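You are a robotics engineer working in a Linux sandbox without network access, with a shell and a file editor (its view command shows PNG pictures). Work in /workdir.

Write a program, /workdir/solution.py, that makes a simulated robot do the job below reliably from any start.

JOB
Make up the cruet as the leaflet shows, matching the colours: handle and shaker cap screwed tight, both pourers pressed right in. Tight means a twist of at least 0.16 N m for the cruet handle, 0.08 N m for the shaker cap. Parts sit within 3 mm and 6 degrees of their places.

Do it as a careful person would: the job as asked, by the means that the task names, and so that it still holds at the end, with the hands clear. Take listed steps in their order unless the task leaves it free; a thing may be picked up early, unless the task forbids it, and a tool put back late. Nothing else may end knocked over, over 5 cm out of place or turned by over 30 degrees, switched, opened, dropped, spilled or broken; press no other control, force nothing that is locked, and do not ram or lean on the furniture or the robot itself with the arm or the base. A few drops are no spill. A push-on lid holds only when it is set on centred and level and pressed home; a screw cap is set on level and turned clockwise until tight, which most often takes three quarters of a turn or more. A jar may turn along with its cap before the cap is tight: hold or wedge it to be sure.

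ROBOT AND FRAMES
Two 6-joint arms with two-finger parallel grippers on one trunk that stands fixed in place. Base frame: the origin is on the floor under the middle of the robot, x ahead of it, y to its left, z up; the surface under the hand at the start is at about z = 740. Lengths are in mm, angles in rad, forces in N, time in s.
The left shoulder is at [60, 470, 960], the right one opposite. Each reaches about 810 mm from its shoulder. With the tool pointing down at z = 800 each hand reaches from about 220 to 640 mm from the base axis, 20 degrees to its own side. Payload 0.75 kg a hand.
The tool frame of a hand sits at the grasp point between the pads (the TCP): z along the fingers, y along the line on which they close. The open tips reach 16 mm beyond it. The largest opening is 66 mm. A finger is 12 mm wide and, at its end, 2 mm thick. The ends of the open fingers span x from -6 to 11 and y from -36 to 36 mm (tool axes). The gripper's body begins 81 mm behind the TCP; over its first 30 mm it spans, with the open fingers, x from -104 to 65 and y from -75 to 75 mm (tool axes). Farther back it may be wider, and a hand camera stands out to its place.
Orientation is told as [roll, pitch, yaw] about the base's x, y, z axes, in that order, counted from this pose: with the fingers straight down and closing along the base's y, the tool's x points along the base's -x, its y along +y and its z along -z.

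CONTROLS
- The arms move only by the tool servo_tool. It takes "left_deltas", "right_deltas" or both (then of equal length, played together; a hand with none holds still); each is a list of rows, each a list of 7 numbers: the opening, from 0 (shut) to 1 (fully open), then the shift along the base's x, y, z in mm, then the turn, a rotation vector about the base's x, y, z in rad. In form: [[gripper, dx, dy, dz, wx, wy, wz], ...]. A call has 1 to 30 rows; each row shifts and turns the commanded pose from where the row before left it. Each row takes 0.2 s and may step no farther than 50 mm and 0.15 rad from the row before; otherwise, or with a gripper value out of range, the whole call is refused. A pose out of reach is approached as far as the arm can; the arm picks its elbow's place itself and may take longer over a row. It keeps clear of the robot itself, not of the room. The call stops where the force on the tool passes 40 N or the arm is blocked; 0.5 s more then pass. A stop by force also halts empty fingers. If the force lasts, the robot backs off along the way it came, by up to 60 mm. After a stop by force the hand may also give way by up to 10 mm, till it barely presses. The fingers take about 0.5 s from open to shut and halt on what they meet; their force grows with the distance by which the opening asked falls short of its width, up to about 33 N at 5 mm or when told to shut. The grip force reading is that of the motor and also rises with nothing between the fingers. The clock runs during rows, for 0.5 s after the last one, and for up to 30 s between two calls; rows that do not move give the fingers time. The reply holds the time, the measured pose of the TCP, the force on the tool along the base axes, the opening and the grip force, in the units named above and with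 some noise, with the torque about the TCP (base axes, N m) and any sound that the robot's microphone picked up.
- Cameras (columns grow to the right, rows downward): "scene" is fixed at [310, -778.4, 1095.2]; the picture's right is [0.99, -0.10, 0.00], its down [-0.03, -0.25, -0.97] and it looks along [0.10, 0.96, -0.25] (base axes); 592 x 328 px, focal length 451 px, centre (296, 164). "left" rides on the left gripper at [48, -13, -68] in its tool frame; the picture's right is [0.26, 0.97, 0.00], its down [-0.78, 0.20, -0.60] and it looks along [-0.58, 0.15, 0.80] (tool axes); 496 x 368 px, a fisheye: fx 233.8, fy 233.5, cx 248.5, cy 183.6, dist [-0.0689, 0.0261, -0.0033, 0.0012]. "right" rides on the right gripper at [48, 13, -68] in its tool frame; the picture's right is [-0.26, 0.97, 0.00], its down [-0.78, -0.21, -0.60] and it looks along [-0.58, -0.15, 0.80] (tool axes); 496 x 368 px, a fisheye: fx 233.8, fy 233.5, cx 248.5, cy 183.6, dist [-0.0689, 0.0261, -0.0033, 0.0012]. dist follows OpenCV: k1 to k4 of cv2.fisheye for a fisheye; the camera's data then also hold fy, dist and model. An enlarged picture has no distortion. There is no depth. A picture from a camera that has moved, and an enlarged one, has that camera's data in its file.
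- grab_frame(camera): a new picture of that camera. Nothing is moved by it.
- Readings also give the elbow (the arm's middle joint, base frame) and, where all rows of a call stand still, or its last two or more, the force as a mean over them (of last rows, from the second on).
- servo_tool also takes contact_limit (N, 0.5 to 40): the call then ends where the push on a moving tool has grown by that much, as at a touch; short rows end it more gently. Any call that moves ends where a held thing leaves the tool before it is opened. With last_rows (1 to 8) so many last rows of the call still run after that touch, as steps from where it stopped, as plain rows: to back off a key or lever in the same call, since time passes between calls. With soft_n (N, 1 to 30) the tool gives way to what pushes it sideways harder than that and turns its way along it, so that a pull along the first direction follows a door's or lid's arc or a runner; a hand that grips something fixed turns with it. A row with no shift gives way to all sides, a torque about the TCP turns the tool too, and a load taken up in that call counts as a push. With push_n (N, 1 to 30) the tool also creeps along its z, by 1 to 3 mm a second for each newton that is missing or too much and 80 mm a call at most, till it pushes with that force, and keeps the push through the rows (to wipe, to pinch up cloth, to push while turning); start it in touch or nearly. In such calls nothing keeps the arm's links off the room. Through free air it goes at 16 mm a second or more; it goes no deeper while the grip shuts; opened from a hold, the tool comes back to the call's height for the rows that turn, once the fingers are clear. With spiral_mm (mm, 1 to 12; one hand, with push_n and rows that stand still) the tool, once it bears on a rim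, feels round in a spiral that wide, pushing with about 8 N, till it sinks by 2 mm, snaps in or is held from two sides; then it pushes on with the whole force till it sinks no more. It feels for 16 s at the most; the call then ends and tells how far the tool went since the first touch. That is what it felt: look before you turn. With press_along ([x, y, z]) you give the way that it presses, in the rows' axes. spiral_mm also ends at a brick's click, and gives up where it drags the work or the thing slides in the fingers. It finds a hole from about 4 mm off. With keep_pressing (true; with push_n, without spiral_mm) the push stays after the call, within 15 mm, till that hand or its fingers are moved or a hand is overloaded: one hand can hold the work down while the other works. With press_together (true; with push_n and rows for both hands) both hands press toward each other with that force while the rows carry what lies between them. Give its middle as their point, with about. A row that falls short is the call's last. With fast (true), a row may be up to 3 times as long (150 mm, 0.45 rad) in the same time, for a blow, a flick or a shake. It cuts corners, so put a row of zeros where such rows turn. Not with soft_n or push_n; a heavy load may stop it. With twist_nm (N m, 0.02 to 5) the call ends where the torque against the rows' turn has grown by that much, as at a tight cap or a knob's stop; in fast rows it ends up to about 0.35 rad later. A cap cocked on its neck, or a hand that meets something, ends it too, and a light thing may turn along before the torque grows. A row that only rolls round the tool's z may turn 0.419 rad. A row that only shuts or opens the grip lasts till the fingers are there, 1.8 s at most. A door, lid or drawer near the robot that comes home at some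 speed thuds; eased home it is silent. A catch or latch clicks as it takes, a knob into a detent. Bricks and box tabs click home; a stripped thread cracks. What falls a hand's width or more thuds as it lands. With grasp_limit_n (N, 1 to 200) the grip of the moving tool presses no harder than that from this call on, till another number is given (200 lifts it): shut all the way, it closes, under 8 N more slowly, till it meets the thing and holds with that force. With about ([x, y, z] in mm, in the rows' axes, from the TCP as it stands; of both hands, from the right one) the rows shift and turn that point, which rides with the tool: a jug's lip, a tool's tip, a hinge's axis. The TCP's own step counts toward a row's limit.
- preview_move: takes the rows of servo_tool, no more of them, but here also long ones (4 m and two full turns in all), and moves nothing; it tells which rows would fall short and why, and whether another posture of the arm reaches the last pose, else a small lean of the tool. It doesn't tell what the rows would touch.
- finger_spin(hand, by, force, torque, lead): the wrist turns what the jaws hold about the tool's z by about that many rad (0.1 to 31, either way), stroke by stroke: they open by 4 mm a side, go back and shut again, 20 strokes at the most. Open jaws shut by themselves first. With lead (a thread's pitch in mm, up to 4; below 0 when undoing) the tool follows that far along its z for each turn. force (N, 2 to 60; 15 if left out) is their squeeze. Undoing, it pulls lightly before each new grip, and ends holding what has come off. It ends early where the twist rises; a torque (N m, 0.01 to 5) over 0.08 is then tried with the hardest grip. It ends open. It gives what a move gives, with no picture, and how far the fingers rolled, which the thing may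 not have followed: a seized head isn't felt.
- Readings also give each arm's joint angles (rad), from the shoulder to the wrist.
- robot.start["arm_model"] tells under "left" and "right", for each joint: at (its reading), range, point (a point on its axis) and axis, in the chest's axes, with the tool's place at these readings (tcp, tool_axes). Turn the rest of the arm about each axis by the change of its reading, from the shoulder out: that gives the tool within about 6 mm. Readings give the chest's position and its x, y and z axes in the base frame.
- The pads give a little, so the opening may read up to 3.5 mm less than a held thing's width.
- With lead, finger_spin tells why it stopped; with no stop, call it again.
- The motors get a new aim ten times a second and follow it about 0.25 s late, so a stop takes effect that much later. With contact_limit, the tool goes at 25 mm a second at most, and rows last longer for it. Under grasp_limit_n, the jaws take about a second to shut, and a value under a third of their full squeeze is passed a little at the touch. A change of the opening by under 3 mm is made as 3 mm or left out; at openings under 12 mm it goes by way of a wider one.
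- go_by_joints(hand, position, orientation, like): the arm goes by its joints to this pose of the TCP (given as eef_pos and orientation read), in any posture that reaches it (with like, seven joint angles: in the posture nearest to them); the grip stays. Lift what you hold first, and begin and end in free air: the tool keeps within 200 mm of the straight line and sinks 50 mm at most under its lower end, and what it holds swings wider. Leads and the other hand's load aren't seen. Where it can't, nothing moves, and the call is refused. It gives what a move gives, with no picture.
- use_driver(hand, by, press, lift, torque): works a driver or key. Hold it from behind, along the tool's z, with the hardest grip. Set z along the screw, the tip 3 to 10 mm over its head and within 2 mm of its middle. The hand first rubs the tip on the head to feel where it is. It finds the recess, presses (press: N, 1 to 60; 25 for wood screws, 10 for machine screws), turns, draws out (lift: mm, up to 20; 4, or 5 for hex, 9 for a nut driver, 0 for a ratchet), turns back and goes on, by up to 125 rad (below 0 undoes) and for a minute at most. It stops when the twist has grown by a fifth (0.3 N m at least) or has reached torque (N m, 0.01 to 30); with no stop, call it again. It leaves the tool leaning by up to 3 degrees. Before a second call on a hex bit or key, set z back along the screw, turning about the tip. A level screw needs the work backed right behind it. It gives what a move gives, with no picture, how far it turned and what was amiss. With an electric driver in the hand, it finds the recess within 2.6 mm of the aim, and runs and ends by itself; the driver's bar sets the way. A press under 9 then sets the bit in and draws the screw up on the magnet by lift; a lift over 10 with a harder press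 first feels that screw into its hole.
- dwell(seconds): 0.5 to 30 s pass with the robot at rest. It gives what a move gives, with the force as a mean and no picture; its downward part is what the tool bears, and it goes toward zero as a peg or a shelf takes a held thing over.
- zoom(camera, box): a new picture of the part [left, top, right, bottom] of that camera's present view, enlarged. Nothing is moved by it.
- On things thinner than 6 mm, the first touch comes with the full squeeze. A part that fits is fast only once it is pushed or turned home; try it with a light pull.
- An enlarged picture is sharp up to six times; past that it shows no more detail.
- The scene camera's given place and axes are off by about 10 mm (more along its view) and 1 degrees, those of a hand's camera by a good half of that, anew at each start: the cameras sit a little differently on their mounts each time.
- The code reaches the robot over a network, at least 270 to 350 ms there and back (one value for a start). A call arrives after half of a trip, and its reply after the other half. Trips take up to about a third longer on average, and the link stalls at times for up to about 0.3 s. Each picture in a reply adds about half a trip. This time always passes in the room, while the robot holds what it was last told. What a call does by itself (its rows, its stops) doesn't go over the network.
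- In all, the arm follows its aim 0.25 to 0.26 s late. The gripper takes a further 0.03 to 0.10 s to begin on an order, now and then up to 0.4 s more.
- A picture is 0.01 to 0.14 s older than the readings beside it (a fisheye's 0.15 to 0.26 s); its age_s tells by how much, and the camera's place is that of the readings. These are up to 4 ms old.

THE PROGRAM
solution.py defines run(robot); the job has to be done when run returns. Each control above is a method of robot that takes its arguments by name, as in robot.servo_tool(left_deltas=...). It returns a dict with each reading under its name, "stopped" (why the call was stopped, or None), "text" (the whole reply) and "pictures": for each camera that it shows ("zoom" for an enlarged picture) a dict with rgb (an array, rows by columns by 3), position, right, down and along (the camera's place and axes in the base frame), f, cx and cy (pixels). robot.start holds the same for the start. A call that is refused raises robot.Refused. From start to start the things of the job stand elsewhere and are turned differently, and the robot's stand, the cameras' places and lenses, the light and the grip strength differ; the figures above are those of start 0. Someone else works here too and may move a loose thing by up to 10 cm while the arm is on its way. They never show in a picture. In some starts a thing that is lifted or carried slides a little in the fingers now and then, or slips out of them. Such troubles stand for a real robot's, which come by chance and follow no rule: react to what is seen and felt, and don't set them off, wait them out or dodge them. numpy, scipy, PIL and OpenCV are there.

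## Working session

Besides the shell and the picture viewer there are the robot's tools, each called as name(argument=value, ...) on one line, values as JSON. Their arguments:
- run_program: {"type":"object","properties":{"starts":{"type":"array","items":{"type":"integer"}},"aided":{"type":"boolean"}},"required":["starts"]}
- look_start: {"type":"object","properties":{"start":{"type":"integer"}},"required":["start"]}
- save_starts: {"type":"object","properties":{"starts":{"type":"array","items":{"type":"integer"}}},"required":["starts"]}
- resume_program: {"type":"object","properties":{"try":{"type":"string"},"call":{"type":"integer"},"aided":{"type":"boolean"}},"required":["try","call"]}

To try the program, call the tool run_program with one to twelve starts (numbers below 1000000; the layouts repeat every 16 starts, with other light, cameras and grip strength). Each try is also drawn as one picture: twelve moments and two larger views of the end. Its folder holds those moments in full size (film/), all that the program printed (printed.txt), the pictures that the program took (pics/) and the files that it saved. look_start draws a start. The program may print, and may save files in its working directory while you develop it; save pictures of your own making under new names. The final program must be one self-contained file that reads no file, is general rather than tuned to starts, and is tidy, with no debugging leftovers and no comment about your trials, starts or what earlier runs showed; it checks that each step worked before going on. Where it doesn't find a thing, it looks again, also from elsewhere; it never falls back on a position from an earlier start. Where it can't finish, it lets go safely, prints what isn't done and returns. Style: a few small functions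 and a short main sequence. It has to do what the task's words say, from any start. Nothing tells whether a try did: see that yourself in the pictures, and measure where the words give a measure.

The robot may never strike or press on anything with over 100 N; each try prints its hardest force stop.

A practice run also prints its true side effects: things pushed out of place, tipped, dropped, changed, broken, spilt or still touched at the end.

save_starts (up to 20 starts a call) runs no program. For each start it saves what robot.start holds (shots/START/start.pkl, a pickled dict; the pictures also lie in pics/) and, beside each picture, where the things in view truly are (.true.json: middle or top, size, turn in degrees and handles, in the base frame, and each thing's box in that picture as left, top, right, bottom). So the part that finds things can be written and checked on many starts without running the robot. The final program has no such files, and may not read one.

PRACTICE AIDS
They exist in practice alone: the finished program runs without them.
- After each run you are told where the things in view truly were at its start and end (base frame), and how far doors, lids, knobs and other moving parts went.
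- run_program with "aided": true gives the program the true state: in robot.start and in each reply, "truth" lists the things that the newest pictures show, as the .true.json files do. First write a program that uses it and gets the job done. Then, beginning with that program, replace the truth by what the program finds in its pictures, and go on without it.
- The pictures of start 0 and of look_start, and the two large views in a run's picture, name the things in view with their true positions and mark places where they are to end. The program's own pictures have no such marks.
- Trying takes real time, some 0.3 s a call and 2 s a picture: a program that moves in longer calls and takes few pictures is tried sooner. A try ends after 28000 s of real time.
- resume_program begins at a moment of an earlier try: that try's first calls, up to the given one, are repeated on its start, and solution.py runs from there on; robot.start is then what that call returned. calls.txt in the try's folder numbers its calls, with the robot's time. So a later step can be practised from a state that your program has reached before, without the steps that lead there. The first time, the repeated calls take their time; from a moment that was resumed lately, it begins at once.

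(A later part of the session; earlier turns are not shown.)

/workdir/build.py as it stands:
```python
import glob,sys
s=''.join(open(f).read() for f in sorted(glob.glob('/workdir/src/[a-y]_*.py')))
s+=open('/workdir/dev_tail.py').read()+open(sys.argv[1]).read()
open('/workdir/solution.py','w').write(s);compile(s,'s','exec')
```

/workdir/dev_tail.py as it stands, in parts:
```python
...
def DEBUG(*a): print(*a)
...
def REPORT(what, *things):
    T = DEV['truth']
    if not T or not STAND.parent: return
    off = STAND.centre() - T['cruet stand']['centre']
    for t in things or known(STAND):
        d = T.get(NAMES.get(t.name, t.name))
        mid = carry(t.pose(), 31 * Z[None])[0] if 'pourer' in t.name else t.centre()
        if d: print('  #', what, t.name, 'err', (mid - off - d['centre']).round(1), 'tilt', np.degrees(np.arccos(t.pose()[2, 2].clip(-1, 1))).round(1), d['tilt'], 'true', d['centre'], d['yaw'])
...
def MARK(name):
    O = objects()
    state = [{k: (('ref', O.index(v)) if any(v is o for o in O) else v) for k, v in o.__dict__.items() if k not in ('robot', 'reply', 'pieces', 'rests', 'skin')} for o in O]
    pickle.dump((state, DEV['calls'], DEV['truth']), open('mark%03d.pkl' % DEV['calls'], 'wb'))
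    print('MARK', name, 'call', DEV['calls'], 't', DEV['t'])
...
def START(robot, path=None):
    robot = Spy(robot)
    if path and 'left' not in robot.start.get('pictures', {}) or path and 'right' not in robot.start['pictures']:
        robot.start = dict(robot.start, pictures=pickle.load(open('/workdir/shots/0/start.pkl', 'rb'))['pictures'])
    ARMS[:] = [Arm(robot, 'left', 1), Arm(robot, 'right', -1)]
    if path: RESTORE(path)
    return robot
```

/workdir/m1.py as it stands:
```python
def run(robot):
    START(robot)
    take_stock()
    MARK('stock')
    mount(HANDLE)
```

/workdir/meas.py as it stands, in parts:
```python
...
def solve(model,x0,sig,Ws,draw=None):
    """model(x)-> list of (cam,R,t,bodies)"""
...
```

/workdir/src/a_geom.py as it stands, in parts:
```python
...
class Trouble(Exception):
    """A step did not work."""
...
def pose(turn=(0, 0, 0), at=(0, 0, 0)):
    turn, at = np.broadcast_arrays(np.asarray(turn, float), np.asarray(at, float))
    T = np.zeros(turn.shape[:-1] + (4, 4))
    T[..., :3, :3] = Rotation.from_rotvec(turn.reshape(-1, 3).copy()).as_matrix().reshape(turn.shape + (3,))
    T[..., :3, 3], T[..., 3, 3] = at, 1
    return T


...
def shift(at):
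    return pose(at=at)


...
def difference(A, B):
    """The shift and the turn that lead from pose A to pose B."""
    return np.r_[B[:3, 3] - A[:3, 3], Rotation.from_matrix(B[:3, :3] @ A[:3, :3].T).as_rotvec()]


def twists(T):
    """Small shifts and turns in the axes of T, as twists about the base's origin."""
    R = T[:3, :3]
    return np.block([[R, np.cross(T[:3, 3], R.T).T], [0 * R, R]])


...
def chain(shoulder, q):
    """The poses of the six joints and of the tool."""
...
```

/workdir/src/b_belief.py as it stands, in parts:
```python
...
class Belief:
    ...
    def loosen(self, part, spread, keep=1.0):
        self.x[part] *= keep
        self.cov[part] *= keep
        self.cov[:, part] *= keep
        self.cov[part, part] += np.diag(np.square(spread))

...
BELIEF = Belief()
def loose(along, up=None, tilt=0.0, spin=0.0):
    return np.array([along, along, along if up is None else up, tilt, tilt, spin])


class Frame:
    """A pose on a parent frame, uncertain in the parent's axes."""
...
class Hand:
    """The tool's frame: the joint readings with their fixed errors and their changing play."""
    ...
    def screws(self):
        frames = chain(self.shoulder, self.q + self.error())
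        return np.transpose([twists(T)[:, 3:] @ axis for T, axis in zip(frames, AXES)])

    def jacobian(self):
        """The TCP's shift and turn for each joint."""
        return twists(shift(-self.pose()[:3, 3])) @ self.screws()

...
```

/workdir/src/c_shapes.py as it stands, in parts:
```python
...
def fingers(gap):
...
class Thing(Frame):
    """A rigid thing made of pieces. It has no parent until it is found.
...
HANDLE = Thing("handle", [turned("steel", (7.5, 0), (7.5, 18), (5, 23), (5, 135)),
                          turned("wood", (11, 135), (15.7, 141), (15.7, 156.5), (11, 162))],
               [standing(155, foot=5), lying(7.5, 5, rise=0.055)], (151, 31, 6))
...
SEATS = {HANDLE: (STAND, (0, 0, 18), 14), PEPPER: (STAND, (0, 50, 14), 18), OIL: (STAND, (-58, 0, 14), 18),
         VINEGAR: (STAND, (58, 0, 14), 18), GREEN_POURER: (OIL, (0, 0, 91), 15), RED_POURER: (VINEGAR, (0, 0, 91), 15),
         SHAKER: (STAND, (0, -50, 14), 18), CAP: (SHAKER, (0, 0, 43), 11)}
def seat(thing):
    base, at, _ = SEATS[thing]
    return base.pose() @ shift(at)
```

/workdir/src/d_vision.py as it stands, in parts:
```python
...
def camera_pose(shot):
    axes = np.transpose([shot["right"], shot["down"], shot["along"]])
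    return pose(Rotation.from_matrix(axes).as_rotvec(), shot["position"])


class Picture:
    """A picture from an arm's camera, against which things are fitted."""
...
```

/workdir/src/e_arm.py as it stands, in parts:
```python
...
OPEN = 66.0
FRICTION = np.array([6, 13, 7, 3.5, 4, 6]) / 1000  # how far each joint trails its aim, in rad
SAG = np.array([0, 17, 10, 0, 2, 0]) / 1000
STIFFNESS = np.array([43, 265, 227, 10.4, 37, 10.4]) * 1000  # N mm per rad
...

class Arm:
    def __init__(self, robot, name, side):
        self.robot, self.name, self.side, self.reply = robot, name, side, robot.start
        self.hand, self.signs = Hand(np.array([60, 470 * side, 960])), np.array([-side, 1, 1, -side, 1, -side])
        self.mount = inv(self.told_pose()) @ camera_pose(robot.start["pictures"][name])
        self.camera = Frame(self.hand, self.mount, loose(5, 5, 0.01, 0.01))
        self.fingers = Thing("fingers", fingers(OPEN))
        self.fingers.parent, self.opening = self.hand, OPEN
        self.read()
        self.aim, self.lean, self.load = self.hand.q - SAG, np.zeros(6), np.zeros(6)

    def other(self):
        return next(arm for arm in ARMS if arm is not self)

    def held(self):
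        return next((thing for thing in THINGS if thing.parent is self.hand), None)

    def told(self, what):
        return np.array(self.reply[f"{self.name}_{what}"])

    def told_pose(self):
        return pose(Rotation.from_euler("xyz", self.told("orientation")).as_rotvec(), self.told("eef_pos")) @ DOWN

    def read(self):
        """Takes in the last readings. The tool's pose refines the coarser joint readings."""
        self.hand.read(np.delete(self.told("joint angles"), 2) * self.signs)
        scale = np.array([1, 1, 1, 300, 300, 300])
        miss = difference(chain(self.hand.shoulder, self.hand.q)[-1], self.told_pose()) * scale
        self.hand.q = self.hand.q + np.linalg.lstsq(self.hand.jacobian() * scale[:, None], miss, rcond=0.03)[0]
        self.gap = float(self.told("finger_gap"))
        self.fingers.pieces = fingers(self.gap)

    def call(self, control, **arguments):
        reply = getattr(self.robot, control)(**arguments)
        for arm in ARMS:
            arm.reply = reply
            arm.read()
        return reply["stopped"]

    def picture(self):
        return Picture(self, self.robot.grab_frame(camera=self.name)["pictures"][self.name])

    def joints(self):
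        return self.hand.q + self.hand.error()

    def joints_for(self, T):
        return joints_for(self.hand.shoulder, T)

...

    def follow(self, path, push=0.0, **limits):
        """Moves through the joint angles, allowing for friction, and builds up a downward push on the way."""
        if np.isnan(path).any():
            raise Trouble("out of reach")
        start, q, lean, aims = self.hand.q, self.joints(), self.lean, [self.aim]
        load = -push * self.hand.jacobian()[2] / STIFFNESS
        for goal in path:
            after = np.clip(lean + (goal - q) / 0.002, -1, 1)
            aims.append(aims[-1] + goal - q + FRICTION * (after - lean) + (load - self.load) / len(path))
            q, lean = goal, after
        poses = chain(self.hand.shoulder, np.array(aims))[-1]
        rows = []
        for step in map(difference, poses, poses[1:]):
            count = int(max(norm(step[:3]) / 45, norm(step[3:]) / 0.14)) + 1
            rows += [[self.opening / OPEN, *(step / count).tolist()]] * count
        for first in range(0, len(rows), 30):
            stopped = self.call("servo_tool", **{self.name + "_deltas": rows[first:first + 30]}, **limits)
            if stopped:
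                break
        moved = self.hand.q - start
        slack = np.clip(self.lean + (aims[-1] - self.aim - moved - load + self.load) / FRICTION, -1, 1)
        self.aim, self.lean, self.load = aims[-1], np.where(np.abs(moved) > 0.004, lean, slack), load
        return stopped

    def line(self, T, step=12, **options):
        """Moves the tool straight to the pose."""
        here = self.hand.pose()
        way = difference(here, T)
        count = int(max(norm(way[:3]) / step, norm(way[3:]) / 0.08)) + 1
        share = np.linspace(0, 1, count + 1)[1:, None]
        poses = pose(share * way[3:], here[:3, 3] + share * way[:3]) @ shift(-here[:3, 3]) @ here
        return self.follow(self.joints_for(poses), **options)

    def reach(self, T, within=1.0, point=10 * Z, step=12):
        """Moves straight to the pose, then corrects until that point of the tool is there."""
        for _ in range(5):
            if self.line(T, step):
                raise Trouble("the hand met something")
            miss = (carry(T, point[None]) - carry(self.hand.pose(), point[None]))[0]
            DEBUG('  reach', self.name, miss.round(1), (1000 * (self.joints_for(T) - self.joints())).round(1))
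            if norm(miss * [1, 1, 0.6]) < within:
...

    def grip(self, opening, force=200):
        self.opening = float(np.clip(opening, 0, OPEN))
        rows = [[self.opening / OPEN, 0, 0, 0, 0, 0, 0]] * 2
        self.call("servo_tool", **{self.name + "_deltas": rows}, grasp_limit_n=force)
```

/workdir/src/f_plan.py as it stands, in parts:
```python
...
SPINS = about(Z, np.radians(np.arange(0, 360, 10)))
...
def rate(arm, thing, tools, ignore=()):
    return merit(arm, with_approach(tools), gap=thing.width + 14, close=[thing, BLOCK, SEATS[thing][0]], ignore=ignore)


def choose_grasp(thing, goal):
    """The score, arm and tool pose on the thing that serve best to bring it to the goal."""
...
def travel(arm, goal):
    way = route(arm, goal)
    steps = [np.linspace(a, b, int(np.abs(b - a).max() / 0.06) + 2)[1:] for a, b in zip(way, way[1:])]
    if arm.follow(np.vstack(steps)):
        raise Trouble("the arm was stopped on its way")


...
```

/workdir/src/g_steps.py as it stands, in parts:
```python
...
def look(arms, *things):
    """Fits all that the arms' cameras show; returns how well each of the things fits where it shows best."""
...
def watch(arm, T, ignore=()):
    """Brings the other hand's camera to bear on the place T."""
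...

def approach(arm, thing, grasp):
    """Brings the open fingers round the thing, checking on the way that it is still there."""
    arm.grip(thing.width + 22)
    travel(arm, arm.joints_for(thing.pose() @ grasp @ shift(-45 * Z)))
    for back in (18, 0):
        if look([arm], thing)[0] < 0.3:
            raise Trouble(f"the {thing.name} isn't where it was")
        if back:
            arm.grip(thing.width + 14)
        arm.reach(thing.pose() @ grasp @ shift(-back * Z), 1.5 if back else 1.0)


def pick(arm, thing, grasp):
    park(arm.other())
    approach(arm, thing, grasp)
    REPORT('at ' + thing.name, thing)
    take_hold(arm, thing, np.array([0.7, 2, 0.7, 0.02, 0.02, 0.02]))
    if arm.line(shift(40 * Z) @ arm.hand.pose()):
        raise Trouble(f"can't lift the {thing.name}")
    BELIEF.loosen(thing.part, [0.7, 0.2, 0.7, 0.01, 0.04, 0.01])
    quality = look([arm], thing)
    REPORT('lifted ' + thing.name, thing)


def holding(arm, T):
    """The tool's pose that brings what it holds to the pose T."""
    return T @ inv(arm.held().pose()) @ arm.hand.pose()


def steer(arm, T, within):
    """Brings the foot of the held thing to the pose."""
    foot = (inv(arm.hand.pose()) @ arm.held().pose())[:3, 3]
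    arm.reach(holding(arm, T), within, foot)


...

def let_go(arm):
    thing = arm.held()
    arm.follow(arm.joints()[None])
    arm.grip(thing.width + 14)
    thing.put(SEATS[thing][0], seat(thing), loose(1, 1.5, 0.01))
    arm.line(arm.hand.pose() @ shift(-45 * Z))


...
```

```bash
cd /workdir; python3 - <<'E'
def sub(f,a,b,n=1):
    s=open(f).read(); assert a in s,(f,a); open(f,'w').write(s.replace(a,b,n))
def between(f,a,b,new):
    s=open(f).read();i=s.index(a);j=s.index(b,i) if b else len(s);open(f,'w').write(s[:i]+new+s[j:])
f='src/e_arm.py'
between(f,'class Arm:','    def other','''class Arm:
    def __init__(self, robot, name, side):
        self.robot, self.name, self.side, self.reply = robot, name, side, robot.start
        self.hand, self.signs = Hand(np.array([60, 470 * side, 960])), np.array([-side, 1, 1, -side, 1, -side])
        self.fingers = Thing("fingers", fingers(OPEN))
        self.fingers.parent, self.opening = self.hand, OPEN
        self.read()
        self.mount = inv(self.hand.pose()) @ camera_pose(robot.start["pictures"][name])
        self.camera = Frame(self.hand, self.mount, loose(5, 5, 0.01, 0.01))
        self.aim, self.lean, self.load = self.hand.q - SAG, np.zeros(6), np.zeros(6)

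''')
between(f,'    def told_pose','    def call','''    def read(self):
        """Takes in the last readings. The tool's place refines the coarser joint readings."""
        self.hand.read(np.delete(self.told("joint angles"), 2) * self.signs)
        miss = self.told("eef_pos") - chain(self.hand.shoulder, self.hand.q)[-1][:3, 3]
        self.hand.q = self.hand.q + np.linalg.pinv(self.hand.jacobian()[:3]) @ miss
        self.gap = float(self.told("finger_gap"))
        self.fingers.pieces = fingers(self.gap)

''')
between(f,'    def picture','    def joints(','''    def picture(self):
        shot = self.robot.grab_frame(camera=self.name)["pictures"][self.name]
        self.hand.read(self.joints_for(camera_pose(shot) @ inv(self.mount)))
        return Picture(self, shot)

''')
between(f,'    def follow','    def grip','''    def follow(self, path, push=0.0, **limits):
        """Moves through the joint angles, allowing for friction, and builds up a downward push on the way."""
        if np.isnan(path).any():
            raise Trouble("out of reach")
        q, aims = self.joints(), [self.aim]
        load = -push * self.hand.jacobian()[2] / STIFFNESS
        for goal in path:
            lean = np.clip(self.lean + (goal - q) / 0.006, -1, 1)
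            aims.append(aims[-1] + goal - q + FRICTION * (lean - self.lean) + (load - self.load) / len(path))
            q, self.lean = goal, lean
        self.aim, self.load = aims[-1], load
        poses = chain(self.hand.shoulder, np.array(aims))[-1]
        rows = []
        for step in map(difference, poses, poses[1:]):
            count = int(max(norm(step[:3]) / 45, norm(step[3:]) / 0.14)) + 1
            rows += [[self.opening / OPEN, *(step / count).tolist()]] * count
        for first in range(0, len(rows), 30):
            stopped = self.call("servo_tool", **{self.name + "_deltas": rows[first:first + 30]}, **limits)
            if stopped:
                self.aim, self.lean, self.load = self.hand.q - SAG, np.zeros(6), np.zeros(6)
                return stopped

    def line(self, T, step=12, **options):
        """Moves the tool straight to the pose."""
        here = self.hand.pose()
        way = difference(here, T)
        count = int(max(norm(way[:3]) / step, norm(way[3:]) / 0.08)) + 1
        share = np.linspace(0, 1, count + 1)[1:, None]
        poses = pose(share * way[3:], here[:3, 3] + share * way[:3]) @ shift(-here[:3, 3]) @ here
        return self.follow(self.joints_for(poses), **options)

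    def glide(self, T, way, point):
        """Brings that point of the tool to its place in the pose, in short steps along the direction `way`.

        Shoulder and elbow stick when they turn back, so side errors are mostly left to the wrist.
        Returns how far it stays short."""
        before = np.inf
        for _ in range(25):
            here = self.hand.pose() @ shift(point)
            miss = difference(here, T @ shift(point))
            short = miss[:3] @ way
            aside = miss - np.r_[short * way, 0, 0, 0]
            DEBUG('    glide', round(short, 1), (aside * [1, 1, 1, 1000, 1000, 1000]).round(1), self.told('contact_force'))
            if short < 0.8 or before - short < 0.3 and stuck:
                break
            before, stuck = short, before - short < 0.3
            J = twists(shift(-here[:3, 3])) @ self.hand.screws()
            gain = NIMBLE @ J.T @ inv(J @ NIMBLE @ J.T + np.diag(loose(0.3, 0.3, 0.015, 0.015) ** 2))
            step = np.linalg.solve(J, np.r_[way * np.clip(short / 3, min(short, 2), 6), 0, 0, 0]) + 0.8 * gain @ aside
            if self.follow(self.joints()[None] + step):
                raise Trouble("the hand met something")
        return short

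''')
sub(f,'''FRICTION = np.array([6, 13, 7, 3.5, 4, 6]) / 1000  # how far each joint trails its aim, in rad
''','''FRICTION = np.array([5, 12, 7, 2, 2, 3]) / 1000  # how far each joint trails its aim, in rad
NIMBLE = np.diag(np.array([3, 2, 2, 10, 10, 10]) / 1000) ** 2
''')
f='src/g_steps.py'
between(f,'def approach','def pick','''def approach(arm, thing, grasp):
    """Brings the open fingers round the thing, checking on the way that it is still there."""
    arm.grip(thing.width + 14)
    travel(arm, arm.joints_for(thing.pose() @ grasp @ shift(-45 * Z)))
    for back in (22, 0):
        if look([arm], thing)[0] < 0.3:
            raise Trouble(f"the {thing.name} isn't where it was")
        T = thing.pose() @ grasp @ shift(-back * Z)
        arm.line(T) if back else arm.glide(T, T[:3, 2], thing.pinch)


''')
between(f,'def steer','def let_go','''def lower(arm, T):
    """Lowers the foot of the held thing to the pose; returns how far it stays above it."""
    return arm.glide(holding(arm, T), -Z, (inv(arm.hand.pose()) @ arm.held().pose())[:3, 3])


def place(arm, thing):
    base, _, depth = SEATS[thing]
    scores = rate(arm, thing, holding(arm, seat(thing) @ SPINS))
    scores = scores + 0.2 * sum(np.roll(scores, k) for k in (-2, -1, 1, 2))
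    spin = SPINS[scores.argmax()]
    DEBUG('  spin', scores.argmax() * 10, scores.max().round(2))
    travel(arm, arm.joints_for(holding(arm, shift((depth + 30) * Z) @ seat(thing) @ spin)))
    arms = watch(arm, shift(depth * Z) @ seat(thing), [thing, base])
    BELIEF.loosen(thing.part, [0.3, 0.1, 0.3, 0.003, 0.01, 0.003])
    look(arms, thing, base)
    arm.line(holding(arm, shift((depth + 12) * Z) @ seat(thing) @ spin))
    look(arms, thing, base)
    REPORT('over', thing)
    MARK('over')
    lower(arm, seat(thing) @ spin)
    DEBUG('  down', difference(seat(thing) @ spin, thing.pose()).round(3), arm.told('contact_force'))
    BELIEF.loosen(thing.part, [0.7, 0.2, 0.7, 0.01, 0.03, 0.01])
    look(arms, thing, base)
    DEBUG('  down', difference(seat(thing) @ spin, thing.pose()).round(3), arm.told('contact_force'))
    REPORT('down', thing)
    return arms


''')
E
python3 build.py m1.py
```

```text
(no output)
```

run_program(starts=[17], aided=true)

```text
start 17: the program ran to its end; ended at 143 s after 69 calls; force stops 0; side effects: none; picture: runs/013_start17/film.png
truly, at the start (base frame, mm): cruet stand middle [351.0, 85.0, 756.0], turned -97.0 degrees; oil bottle middle [481.0, 235.0, 793.0], turned 90.0 degrees; vinegar bottle middle [412.0, -127.0, 793.0], turned -18.0 degrees; salt shaker middle [402.0, 271.0, 767.0], turned -80.0 degrees; pepper pot middle [539.0, -120.0, 769.0], turned 74.0 degrees; cruet handle middle [543.0, 75.0, 826.0], turned 90.0 degrees; green pourer middle [565.0, 216.0, 751.0], turned -118.0 degrees; red pourer middle [485.0, 77.0, 751.0], turned 164.0 degrees; shaker cap middle [276.0, 248.0, 747.0], turned 85.0 degrees; cruet parts block middle [543.0, 75.0, 751.0], turned -90.0 degrees; burner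 bar middle [533.0, -208.0, 775.0], turned -90.0 degrees; burner bar middle [533.0, -242.0, 775.0], turned -90.0 degrees; burner bar middle [533.0, -276.0, 775.0], turned -90.0 degrees; slotted block middle [533.0, -242.0, 751.0], turned -90.0 degrees
truly, at the end (base frame, mm): cruet stand middle [352.0, 84.0, 756.0], turned -97.0 degrees; oil bottle middle [481.0, 235.0, 793.0], turned 90.0 degrees; vinegar bottle middle [412.0, -127.0, 793.0], turned -18.0 degrees; salt shaker middle [402.0, 271.0, 767.0], turned -80.0 degrees; pepper pot middle [539.0, -120.0, 769.0], turned 74.0 degrees; cruet handle middle [352.0, 84.0, 843.0], turned -6.0 degrees; green pourer middle [565.0, 216.0, 751.0], turned -118.0 degrees; red pourer middle [485.0, 77.0, 751.0], turned 164.0 degrees; shaker cap middle [276.0, 248.0, 747.0], turned 85.0 degrees; cruet parts block middle [539.0, 76.0, 751.0], turned -90.0 degrees; burner bar middle [533.0, -208.0, 775.0], turned -90.0 degrees; burner bar middle [533.0, -242.0, 775.0], turned -90.0 degrees; slotted block middle [533.0, -242.0, 751.0], turned -90.0 degrees; burner bar middle [533.0, -276.0, 775.0], turned -90.0 degrees; cruet leaflet middle [725.0, 83.0, 873.0], turned -86.0 degrees; thumb nut middle [648.0, -225.0, 747.0], turned 90.0 degrees
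 10.4 [ 1.5 -1.3  0.7 -6.3 -9.5  1.4] [-10.1   7.7  -2.1]
    glide 6.4 [ 0.5 -0.3  0.2 -4.1 -9.6  1.4] [-11.7   8.4  -2.4]
    glide 6.4 [-2.4  1.7 -1.1  5.9  4.7  1.7] [-0.5  0.2  1.7]
    glide 4.5 [-0.1 -0.5  0.1 -5.4 -5.3  2. ] [-5.2  2.6  0.2]
    glide 1.9 [ 0.7 -1.3  0.5 -8.1 -8.9  2. ] [-7.3  6.2  0.2]
    glide -1.4 [  1.4  -1.3   0.7  -7.4 -10.4   3.8] [-11.1   8.2  -2.3]
  # at handle handle err [ 2.3  0.5 -0.3] tilt 0.4 0 true [543.0, 75.0, 826.0] 90.0
  gap 30.6 26.1 [ 1.4 -0.2  1.8]
  off centre 0.4
  look 3 left partsb 0.71 vinegar 0.71 pepper 0.53 greenp 0.33 handle 0.59
  # lifted handle handle err [2.5 2.3 2.7] tilt 0.9 1 true [540.0, 77.0, 859.0] 90.0
MARK picked handle call 45 t 104.7
  spin 0 1.8
  route 426
  look 4 left vinegar 0.74 stand 0.74 handle 0.62
  look 5 right partsb 0.94 oilbot 0.70 saltsh 0.47 greenp 0.39 redpou 0.19 shaker 0.43 stand 0.25 handle 0.42
  look 6 left vinegar 0.75 stand 0.73 handle 0.60
  look 7 right partsb 0.95 oilbot 0.72 saltsh 0.42 greenp 0.26 redpou 0.16 shaker 0.52 stand 0.22 handle 0.40
  # over handle err [0.3 0.3 1.1] tilt 0.2 0 true [351.0, 83.0, 865.0] -7.0
MARK over call 53 t 124.1
    glide 27.1 [-0.   1.7  0.   3.4 -0.3  0.4] [ 1.  -1.1  3. ]
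    glide 20.6 [ 0.5  1.3  0.  -0.1  2.8  1.8] [ 1.4 -1.4  1.9]
    glide 14.9 [-0.8 -0.9  0.  -7.2  5.   1.9] [ 1.5 -1.6  2.2]
    glide 10.6 [-0.6 -0.8  0.  -7.8  3.2 -2.2] [ 0.2 -0.4  3.4]
    glide 5.9 [ 0.3 -0.1  0.  -4.5  1.7  4.4] [1.2 0.  1.3]
    glide 5.5 [-0.1 -0.3  0.  -2.8  1.5  8. ] [2.  1.1 5.1]
    glide 5.4 [-0.2 -0.3  0.  -2.7  2.   7.8] [1.2 0.9 9.1]
    glide 5.1 [-0.2 -0.8  0.  -2.6  2.   6.4] [ 1.9  1.2 11.4]
    glide 5.0 [ 0.2 -0.3  0.  -0.1  0.3  1.5] [ 2.9  1.  13.4]
    glide 4.9 [ 0.1  0.1  0.   1.8  0.1 -0.3] [ 0.   4.  14.7]
  down [-0.134 -0.075  4.896 -0.002 -0.     0.   ] [ 0.   4.  14.7]
  look 8 left vinegar 0.72 stand 0.75 handle 0.67
  look 9 right partsb 0.95 oilbot 0.71 saltsh 0.50 greenp 0.21 redpou 0.11 shaker 0.48 stand 0.19 handle 0.45
  down [ 0.154  0.259  4.756 -0.005  0.     0.002] [ 0.   4.  14.7]
  # down handle err [0.3 0.5 0.8] tilt 0.2 0 true [352.0, 84.0, 843.0] -7.0
MARK placed handle call 64 t 135.2
  look 10 left stand 0.77 partsb 0.86 vinegar 0.68 shaker 0.84 handle 0.63
  look 11 right stand 0.50 partsb 0.80 oilbot 0.71 saltsh 0.51 greenp 0.55 redpou 0.40 shaker 0.36 handle 0.68
  # released handle err [-0.5 -0.3  0.5] tilt 0.5 0 true [352.0, 84.0, 843.0] -6.0
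MARK released handle call 69 t 141.1
```

```bash
cd /workdir; head -75 runs/013*/printed.txt
```

```text
find stand [0.57]
find parts block [0.91]
find oil bottle [0.69]
find vinegar bottle [0.71]
find salt shaker [0.72]
find shaker cap [0.8]
find pepper pot [0.74]
find handle [0.78]
find green pourer [0.57]
find red pourer [0.59]
  # stock parts block err [0.4 0.2 0.3] tilt 0.7 0 true [543.0, 75.0, 751.0] -90.0
  # stock oil bottle err [ 1.2  1.7 -0.2] tilt 0.3 0 true [481.0, 235.0, 793.0] 90.0
  # stock vinegar bottle err [ 0.9 -2.4 -0.2] tilt 0.2 0 true [412.0, -127.0, 793.0] -18.0
  # stock salt shaker err [-0.3  1.7 -0.2] tilt 0.2 0 true [402.0, 271.0, 767.0] -80.0
  # stock shaker cap err [-0.4  1.1  0.3] tilt 0.1 0 true [276.0, 248.0, 747.0] 85.0
  # stock pepper pot err [ 2.8 -1.9 -0.3] tilt 0.3 0 true [539.0, -120.0, 769.0] 74.0
  # stock handle err [ 3.   0.6 -0.3] tilt 0.3 0 true [543.0, 75.0, 826.0] 90.0
  # stock green pourer err [0.9 1.7 0.1] tilt 89.5 90 true [565.0, 216.0, 751.0] -118.0
  # stock red pourer err [ 0.8 -0.8  0.2] tilt 89.3 90 true [485.0, 77.0, 751.0] 164.0
MARK stock call 30 t 69.9
  grasp left 2.99 -20.0 310 1.0 [1.]
  grasp right 2.68 50.0 240 1.0 [1.]
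  look 1 left partsb 0.90 vinegar 0.73 pepper 0.55 greenp 0.69 redpou 0.66 handle 0.67
  look 2 left partsb 0.89 vinegar 0.74 pepper 0.55 greenp 0.57 redpou 0.86 handle 0.68
    glide 23.1 [-2.1  1.7 -1.   6.1  5.3  0.5] [0.1 0.5 1.9]
    glide 18.8 [-0.8  1.1 -0.5  1.6  1.   1.3] [-4.6  3.9  1.1]
    glide 10.4 [ 1.5 -1.3  0.7 -6.3 -9.5  1.4] [-10.1   7.7  -2.1]
    glide 6.4 [ 0.5 -0.3  0.2 -4.1 -9.6  1.4] [-11.7   8.4  -2.4]
    glide 6.4 [-2.4  1.7 -1.1  5.9  4.7  1.7] [-0.5  0.2  1.7]
    glide 4.5 [-0.1 -0.5  0.1 -5.4 -5.3  2. ] [-5.2  2.6  0.2]
    glide 1.9 [ 0.7 -1.3  0.5 -8.1 -8.9  2. ] [-7.3  6.2  0.2]
    glide -1.4 [  1.4  -1.3   0.7  -7.4 -10.4   3.8] [-11.1   8.2  -2.3]
  # at handle handle err [ 2.3  0.5 -0.3] tilt 0.4 0 true [543.0, 75.0, 826.0] 90.0
  gap 30.6 26.1 [ 1.4 -0.2  1.8]
  off centre 0.4
  look 3 left partsb 0.71 vinegar 0.71 pepper 0.53 greenp 0.33 handle 0.59
  # lifted handle handle err [2.5 2.3 2.7] tilt 0.9 1 true [540.0, 77.0, 859.0] 90.0
MARK picked handle call 45 t 104.7
  spin 0 1.8
  route 426
  look 4 left vinegar 0.74 stand 0.74 handle 0.62
  look 5 right partsb 0.94 oilbot 0.70 saltsh 0.47 greenp 0.39 redpou 0.19 shaker 0.43 stand 0.25 handle 0.42
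  look 6 left vinegar 0.75 stand 0.73 handle 0.60
  look 7 right partsb 0.95 oilbot 0.72 saltsh 0.42 greenp 0.26 redpou 0.16 shaker 0.52 stand 0.22 handle 0.40
  # over handle err [0.3 0.3 1.1] tilt 0.2 0 true [351.0, 83.0, 865.0] -7.0
MARK over call 53 t 124.1
    glide 27.1 [-0.   1.7  0.   3.4 -0.3  0.4] [ 1.  -1.1  3. ]
    glide 20.6 [ 0.5  1.3  0.  -0.1  2.8  1.8] [ 1.4 -1.4  1.9]
    glide 14.9 [-0.8 -0.9  0.  -7.2  5.   1.9] [ 1.5 -1.6  2.2]
    glide 10.6 [-0.6 -0.8  0.  -7.8  3.2 -2.2] [ 0.2 -0.4  3.4]
    glide 5.9 [ 0.3 -0.1  0.  -4.5  1.7  4.4] [1.2 0.  1.3]
    glide 5.5 [-0.1 -0.3  0.  -2.8  1.5  8. ] [2.  1.1 5.1]
    glide 5.4 [-0.2 -0.3  0.  -2.7  2.   7.8] [1.2 0.9 9.1]
    glide 5.1 [-0.2 -0.8  0.  -2.6  2.   6.4] [ 1.9  1.2 11.4]
    glide 5.0 [ 0.2 -0.3  0.  -0.1  0.3  1.5] [ 2.9  1.  13.4]
    glide 4.9 [ 0.1  0.1  0.   1.8  0.1 -0.3] [ 0.   4.  14.7]
  down [-0.134 -0.075  4.896 -0.002 -0.     0.   ] [ 0.   4.  14.7]
  look 8 left vinegar 0.72 stand 0.75 handle 0.67
  look 9 right partsb 0.95 oilbot 0.71 saltsh 0.50 greenp 0.21 redpou 0.11 shaker 0.48 stand 0.19 handle 0.45
  down [ 0.154  0.259  4.756 -0.005  0.     0.002] [ 0.   4.  14.7]
  # down handle err [0.3 0.5 0.8] tilt 0.2 0 true [352.0, 84.0, 843.0] -7.0
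MARK placed handle call 64 t 135.2
  look 10 left stand 0.77 partsb 0.86 vinegar 0.68 shaker 0.84 handle 0.63
  look 11 right stand 0.50 partsb 0.80 oilbot 0.71 saltsh 0.51 greenp 0.55 redpou 0.40 shaker 0.36 handle 0.68
  # released handle err [-0.5 -0.3  0.5] tilt 0.5 0 true [352.0, 84.0, 843.0] -6.0
MARK released handle call 69 t 141.1
```

```bash
cd /workdir; sed -n 30,48p runs/013*/calls.txt | cut -c1-260; cat > m2.py <<'E'
def run(robot):
    robot=START(robot,'/workdir/runs/013_start17/mark030.pkl')
    score, arm, grasp = choose_grasp(HANDLE, seat(HANDLE))
    f=arm.follow
    def g(path,**k):
        q,a=arm.hand.q,arm.aim;want=path[-1]-arm.joints();r=f(path,**k);w=np.r_[arm.told('contact_force'),arm.told('ft_torque')*1000]
        print('      want',(want*1000).round(0),'daim',((arm.aim-a)*1000).round(0),'dq',((arm.hand.q-q)*1000).round(0),'e',((arm.aim-arm.hand.q)*1000).round(0),'tau/k',(-arm.hand.jacobian().T@w/STIFFNESS*1000).round(0));return r
    arm.follow=g
    approach(arm,HANDLE,grasp)
    T=arm.hand.pose()
    for k in range(2):
        arm.line(T@shift(-45*Z));arm.line(T@shift(-25*Z));arm.glide(T,T[:3,2],HANDLE.pinch)
E
python3 build.py m2.py
```

```text
30 69.9 s servo_tool
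31 86.0 s servo_tool
32 90.8 s servo_tool
33 91.2 s grab_frame
34 92.9 s servo_tool
35 93.2 s grab_frame
36 94.8 s servo_tool
37 95.8 s servo_tool
38 96.8 s servo_tool
39 97.9 s servo_tool
40 99.0 s servo_tool
41 100.0 s servo_tool
42 101.1 s servo_tool
43 103.0 s servo_tool
44 104.7 s servo_tool
45 105.0 s grab_frame
46 112.8 s servo_tool
47 114.2 s servo_tool
48 121.0 s servo_tool
```

resume_program(try="013_start17", call=30, aided=true)

```text
start 17: the program ran to its end; ended at 109 s after 31 calls; force stops 0; side effects: none; picture: runs/014_start17/film.png
truly, at the start (base frame, mm): cruet stand middle [351.0, 85.0, 756.0], turned -97.0 degrees; oil bottle middle [481.0, 235.0, 793.0], turned 90.0 degrees; vinegar bottle middle [412.0, -127.0, 793.0], turned -18.0 degrees; salt shaker middle [402.0, 271.0, 767.0], turned -80.0 degrees; pepper pot middle [539.0, -120.0, 769.0], turned 74.0 degrees; cruet handle middle [543.0, 75.0, 826.0], turned 90.0 degrees; green pourer middle [565.0, 216.0, 751.0], turned -118.0 degrees; red pourer middle [485.0, 77.0, 751.0], turned 164.0 degrees; shaker cap middle [276.0, 248.0, 747.0], turned 85.0 degrees; cruet parts block middle [543.0, 75.0, 751.0], turned -90.0 degrees; burner bar middle [533.0, -208.0, 775.0], turned -90.0 degrees; burner bar middle [533.0, -242.0, 775.0], turned -90.0 degrees; burner bar middle [533.0, -276.0, 775.0], turned -90.0 degrees; slotted block middle [533.0, -242.0, 751.0], turned -90.0 degrees
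truly, at the end (base frame, mm): cruet stand middle [351.0, 85.0, 756.0], turned -97.0 degrees; oil bottle middle [481.0, 235.0, 793.0], turned 90.0 degrees; vinegar bottle middle [412.0, -127.0, 793.0], turned -18.0 degrees; salt shaker middle [402.0, 271.0, 767.0], turned -80.0 degrees; pepper pot middle [539.0, -120.0, 769.0], turned 74.0 degrees; cruet handle middle [543.0, 75.0, 826.0], turned 90.0 degrees; green pourer middle [565.0, 216.0, 751.0], turned -118.0 degrees; red pourer middle [485.0, 77.0, 751.0], turned 164.0 degrees; shaker cap middle [276.0, 248.0, 747.0], turned 85.0 degrees; cruet parts block middle [543.0, 75.0, 751.0], turned -90.0 degrees; cruet leaflet middle [725.0, 83.0, 873.0], turned -86.0 degrees; burner bar middle [533.0, -208.0, 775.0], turned -90.0 degrees; burner bar middle [533.0, -242.0, 775.0], turned -90.0 degrees; slotted block middle [533.0, -242.0, 751.0], turned -90.0 degrees; thumb nut middle [648.0, -225.0, 747.0], turned 90.0 degrees; burner bar middle [533.0, -276.0, 775.0], turned -90.0 degrees
.  5.  1.  0. -1.  0.] e [  2.  -9. -25.  -8.   7.   5.] tau/k [  7.  -3. -11.   6. -53.  -2.]
    glide 0.4 [ 0.8 -0.7  0.4 -2.3  1.2  3.2] [-7.8  5.8 -0.3]
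      want [  7. -89.  22.  -1.  67.  -2.] daim [  12. -113.   36.   -2.   70.   -3.] dq [  7. -81.  17.  -0.  69.   0.] e [  8. -40.  -6.  -9.   8.   1.] tau/k [-13.   4.  16.  -9.  80.  -5.]
      want [ -3.  32.  -5.  -1. -32.  -3.] daim [ -5.  56. -11.  -1. -36.  -4.] dq [  0.  32.  -3.  -4. -24.  -2.] e [  3. -16. -13.  -7.  -5.  -0.] tau/k [ 25.  -8. -18.   7. -79.  -9.]
    glide 24.9 [ 1.  -2.1  0.8 -3.7 -9.6 -1.7] [-12.5   7.9  -2.7]
      want [ -2.  12.  -4.  -2. -16.   1.] daim [ -3.  12.  -9.  -2. -16.   1.] dq [  0.  11.  -8.   2. -16.  -5.] e [ -0. -15. -15. -11.  -5.   5.] tau/k [  5.  -5. -13.  -3. -60.   1.]
    glide 20.8 [-2.  -0.9 -0.2  3.4  0.5 -7.7] [-8.8  6.6 -1.3]
      want [-2. 13. -4. -3. -5.  2.] daim [-4. 13. -8. -4. -5.  2.] dq [ -5.  11.   1.  -2. -13.   0.] e [  0. -13. -23. -13.   4.   8.] tau/k [ -7.  -8. -18. -22. -79.   1.]
    glide 14.3 [ 0.1  1.1 -0.3  5.9  0.6 -3.9] [-11.1   9.6  -2.2]
      want [-0. 10. -4.  2. -4.  1.] daim [-0. 10. -4.  3. -4.  1.] dq [ 0.  4. -1. -5. -8.  2.] e [ -0.  -6. -26.  -5.   8.   7.] tau/k [ -2.   0.  -7.  -2. -40.   4.]
    glide 12.5 [-0.4  2.2 -0.7 12.5  2.4 -3.6] [-5.9  4.9  0.8]
      want [ 0.  9. -3.  4.  1.  1.] daim [ 0.  9. -3.  5.  1.  1.] dq [-0. 14. -6.  5.  8.  2.] e [  0. -11. -23.  -4.   1.   7.] tau/k [  5.  -7. -16.   1. -70.   6.]
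    glide 6.4 [ 1.2 -0.7  0.5 -1.3 -6.4 -0.4] [-10.7   8.1  -1.9]
      want [-0.  5. -2.  1. -8.  0.] daim [-1.  5. -2.  1. -8.  0.] dq [-0.  7. -6.  7. -4.  0.] e [ -0. -13. -20. -10.  -3.   7.] tau/k [  7.  -6. -16.  -3. -74.  -8.]
    glide 3.9 [-0.3 -1.3  0.3 -5.2 -0.1  0.2] [-10.7   8.3  -1.1]
      want [-1.  4. -2. -3. -5. -0.] daim [-2.  4. -2. -4. -5. -0.] dq [-1.  4. -2.  2. -4. -2.] e [ -1. -13. -20. -16.  -3.   9.] tau/k [ -9.  -6. -16. -19. -75.  -7.]
    glide 2.1 [-0.5 -0.8  0.1 -4.6  2.3 -0.7] [-10.4   9.4  -1.2]
      want [-1.  4. -2. -2. -3. -0.] daim [-1.  4. -2. -3. -3. -0.] dq [ -1.   4.  -5. -10. -10.   0.] e [ -1. -13. -17.  -9.   4.   9.] tau/k [ -4.  -1.  -4. -11. -23.  -2.]
    glide 1.0 [-1.4  2.3 -1.   9.6  5.3 -2.2] [-3.   2.8  0.1]
      want [ 0.  2. -1.  3.  8.  0.] daim [ 1.  2. -1.  4. 11.  1.] dq [-0.  0.  1.  3.  1.  0.] e [ -0. -11. -18.  -9.  14.   9.] tau/k [-3.  6.  7. 13. 22.  6.]
    glide 0.7 [-1.2  1.6 -0.7  6.   5.4 -1.6] [ 2.8 -2.1  2.2]
```

```bash
cd /workdir; cat runs/014*/printed.txt | head -50
```

```text
  grasp left 2.99 -20.0 310 1.0 [1.]
  grasp right 2.68 50.0 240 1.0 [1.]
      want [ -168.  1179. -1143.  -172.  -377.   242.] daim [ -178.  1203. -1157.  -176.  -378.   242.] dq [ -170.  1203. -1145.  -162.  -377.   231.] e [  2.  -8. -27. -17.   1.  20.] tau/k [  3.  -4. -15.  -3. -76.   6.]
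  look 1 left partsb 0.91 vinegar 0.75 pepper 0.62 greenp 0.56 redpou 0.67 handle 0.55
      want [ -5.  15.  -3.  -6. -34.   3.] daim [ -5.  15.  -3.  -6. -34.   3.] dq [ -4.  17. -10.  -5. -24.   0.] e [ -1. -12. -20. -14.  -7.  16.] tau/k [  9.  -4. -14.   0. -70.   4.]
  look 2 left partsb 0.92 vinegar 0.75 pepper 0.61 greenp 0.56 redpou 0.76 handle 0.61
    glide 23.1 [-1.  -0.5 -0.1 -0.6 -1.7 -1.8] [-10.7   7.7  -0.7]
      want [-2. 13. -4. -2. -7.  0.] daim [-2. 13. -4. -2. -7.  0.] dq [-3. 11. -4.  2. -9. -3.] e [ -1.  -9. -21. -15.  -0.  16.] tau/k [ -0.  -3. -11.  -3. -55.   7.]
    glide 18.2 [-0.7  0.6 -0.3 -0.2  0.8 -1.6] [-7.9  6.3 -0.3]
      want [-1. 13. -5.  0. -5.  0.] daim [-1. 13. -5.  0. -5.  0.] dq [-1. 13. -2. -0. -9.  0.] e [ -0.  -9. -24. -15.   4.  17.] tau/k [  8.  -4. -14.   3. -66.   6.]
    glide 11.2 [ 0.2  0.2 -0.  -1.7 -1.7 -1.1] [-9.8  7.1 -0.8]
      want [-0.  8. -3.  1. -5.  0.] daim [-0.  8. -3.  1. -5.  0.] dq [-1.  6. -1. -0. -7.  1.] e [  0.  -7. -26. -14.   6.  16.] tau/k [  9.  -4. -13.   8. -66.   9.]
    glide 8.0 [ 0.2  0.4 -0.1 -0.8 -0.4 -0.1] [-9.8  7.  -0.6]
      want [-0.  6. -3.  1. -3. -0.] daim [-0.  6. -3.  1. -3. -0.] dq [-0.  5.  0. -1. -7.  4.] e [  0.  -6. -29. -11.   9.  12.] tau/k [ 17.  -3. -12.  14. -66.   6.]
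    glide 5.3 [ 0.2  0.5 -0.1  0.5  1.3  3.1] [-10.4   6.8   0.1]
      want [ 0.  5. -2.  1. -2. -1.] daim [ 0.  5. -2.  1. -2. -1.] dq [ 1.  4. -0. -2. -3.  2.] e [ -0.  -5. -31.  -8.  11.   8.] tau/k [ 10.  -1.  -9.  10. -51.   5.]
    glide 3.2 [ 0.3  0.2 -0.   1.4  0.5  3.9] [-8.1  5.6  0.7]
      want [-0.  5. -2.  1. -3. -1.] daim [-0.  5. -2.  1. -3. -1.] dq [-0.  5. -1. -0. -2.  0.] e [  0.  -6. -32.  -7.  10.   7.] tau/k [ 14.  -3. -12.   9. -65.   3.]
    glide 0.4 [ 0.9 -0.1  0.2  0.  -1.5  4.1] [-10.    6.8   0.2]
      want [  7. -94.  31.   0.  64.   1.] daim [  12. -118.   45.    0.   68.    2.] dq [  5. -76.  13.   2.  82.   0.] e [  7. -48.  -0.  -9.  -4.   9.] tau/k [-5. -3.  5.  0. 43.  5.]
      want [ -1.  22.   9.  -2. -50.   1.] daim [ -2.  46.   9.  -2. -54.   1.] dq [  1.  11.  12.  -2. -52.   1.] e [  5. -13.  -4.  -9.  -6.   9.] tau/k [-7.  4.  2. -2. -4.  2.]
    glide 30.6 [-1.9  0.8 -0.7  6.3  7.9 -1.4] [-0.5  1.   1.8]
      want [-1. 12. -3. -1. -1. -0.] daim [-2. 12. -7. -1. -1. -0.] dq [ -0.   9.   0.   2. -11.   0.] e [  3. -10. -11. -12.   3.   9.] tau/k [-2.  4.  3.  1.  6. -2.]
    glide 25.6 [-2.2  0.4 -0.6  5.6 10.2 -1.6] [ 0.7 -0.3  1.8]
      want [-2. 12. -4. -2. -1. -0.] daim [-3. 12. -8. -2. -1. -0.] dq [-0. 12.  1. -2. -2.  0.] e [  1. -10. -19. -12.   4.   8.] tau/k [ 13.  -1.  -8.   4. -39.  -5.]
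    glide 18.3 [ 0.  -1.4  0.4  0.5  0.  -1.8] [-6.7  4.3 -0.2]
      want [ -2.  13.  -5.  -2. -12.   0.] daim [ -3.  13. -10.  -2. -12.   0.] dq [ 0. 13. -2. -2. -9.  0.] e [ -3. -10. -27. -12.   2.   9.] tau/k [  9.  -7. -18. -12. -80. -11.]
    glide 11.4 [ 0.5 -2.2  0.7  0.4 -3.1 -3. ] [-11.6   8.8  -1.8]
      want [ -2.   8.  -4.  -2. -11.   1.] daim [ -3.   8.  -4.  -2. -11.   1.] dq [ -4.  12. -13.  -0.  -6.   0.] e [ -1. -15. -19. -14.  -4.  10.] tau/k [  4.  -5. -15.  -8. -73.   1.]
    glide 7.8 [ 0.1  1.1 -0.3  4.9  2.2  0.7] [-10.7   8.3  -1.1]
      want [ 0.  6. -2.  2. -1. -0.] daim [ 0.  6. -2.  3. -1. -0.] dq [-0.  2. -1. -1. -4.  0.] e [ -1. -11. -20. -11.  -0.   9.] tau/k [ -0.  -2. -10.  -9. -52.   1.]
    glide 7.0 [-0.3  1.8 -0.6  7.9  4.3  0.5] [-7.6  6.2  0. ]
      want [ 0.  5. -2.  3.  2. -0.] daim [ 1.  5. -2.  4.  3. -0.] dq [-0.  3.  0. -1. -5.  2.] e [  0.  -9. -22.  -5.   8.   7.] tau/k [  8.  -4. -12.  -0. -54.  -2.]
    glide 5.1 [-0.2  2.  -0.6  9.5  5.1  2. ] [-8.5  6.2 -0.9]
      want [ 1.  4. -2.  3.  3. -0.] daim [ 1.  4. -2.  4.  4. -1.] dq [-0.  4. -2.  7.  4.  0.] e [  2.  -8. -22.  -8.   8.   6.] tau/k [  9.   1.  -5.   9. -35.  -2.]
    glide 3.4 [-0.1  0.3 -0.1  0.6  4.8  3.4] [-5.7  3.9  1.2]
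      want [ 0.  5. -2. -0. -1. -1.] daim [ 0.  5. -2. -0. -2. -2.] dq [ 0.  5.  1.  0. -1.  0.] e [  2.  -9. -25.  -8.   7.   5.] tau/k [  7.  -3. -11.   6. -53.  -2.]
    glide 0.4 [ 0.8 -0.7  0.4 -2.3  1.2  3.2] [-7.8  5.8 -0.3]
      want [  7. -89.  22.  -1.  67.  -2.] daim [  12. -113.   36.   -2.   70.   -3.] dq [  7. -81.  17.  -0.  69.   0.] e [  8. -40.  -6.  -9.   8.   1.] tau/k [-13.   4.  16.  -9.  80.  -5.]
      want [ -3.  32.  -5.  -1. -32.  -3.] daim [ -5.  56. -11.  -1. -36.  -4.] dq [  0.  32.  -3.  -4. -24.  -2.] e [  3. -16. -13.  -7.  -5.  -0.] tau/k [ 25.  -8. -18.   7. -79.  -9.]
    glide 24.9 [ 1.  -2.1  0.8 -3.7 -9.6 -1.7] [-12.5   7.9  -2.7]
      want [ -2.  12.  -4.  -2. -16.   1.] daim [ -3.  12.  -9.  -2. -16.   1.] dq [  0.  11.  -8.   2. -16.  -5.] e [ -0. -15. -15. -11.  -5.   5.] tau/k [  5.  -5. -13.  -3. -60.   1.]
    glide 20.8 [-2.  -0.9 -0.2  3.4  0.5 -7.7] [-8.8  6.6 -1.3]
      want [-2. 13. -4. -3. -5.  2.] daim [-4. 13. -8. -4. -5.  2.] dq [ -5.  11.   1.  -2. -13.   0.] e [  0. -13. -23. -13.   4.   8.] tau/k [ -7.  -8. -18. -22. -79.   1.]
    glide 14.3 [ 0.1  1.1 -0.3  5.9  0.6 -3.9] [-11.1   9.6  -2.2]
      want [-0. 10. -4.  2. -4.  1.] daim [-0. 10. -4.  3. -4.  1.] dq [ 0.  4. -1. -5. -8.  2.] e [ -0.  -6. -26.  -5.   8.   7.] tau/k [ -2.   0.  -7.  -2. -40.   4.]
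    glide 12.5 [-0.4  2.2 -0.7 12.5  2.4 -3.6] [-5.9  4.9  0.8]
      want [ 0.  9. -3.  4.  1.  1.] daim [ 0.  9. -3.  5.  1.  1.] dq [-0. 14. -6.  5.  8.  2.] e [  0. -11. -23.  -4.   1.   7.] tau/k [  5.  -7. -16.   1. -70.   6.]
    glide 6.4 [ 1.2 -0.7  0.5 -1.3 -6.4 -0.4] [-10.7   8.1  -1.9]
      want [-0.  5. -2.  1. -8.  0.] daim [-1.  5. -2.  1. -8.  0.] dq [-0.  7. -6.  7. -4.  0.] e [ -0. -13. -20. -10.  -3.   7.] tau/k [  7.  -6. -16.  -3. -74.  -8.]
```

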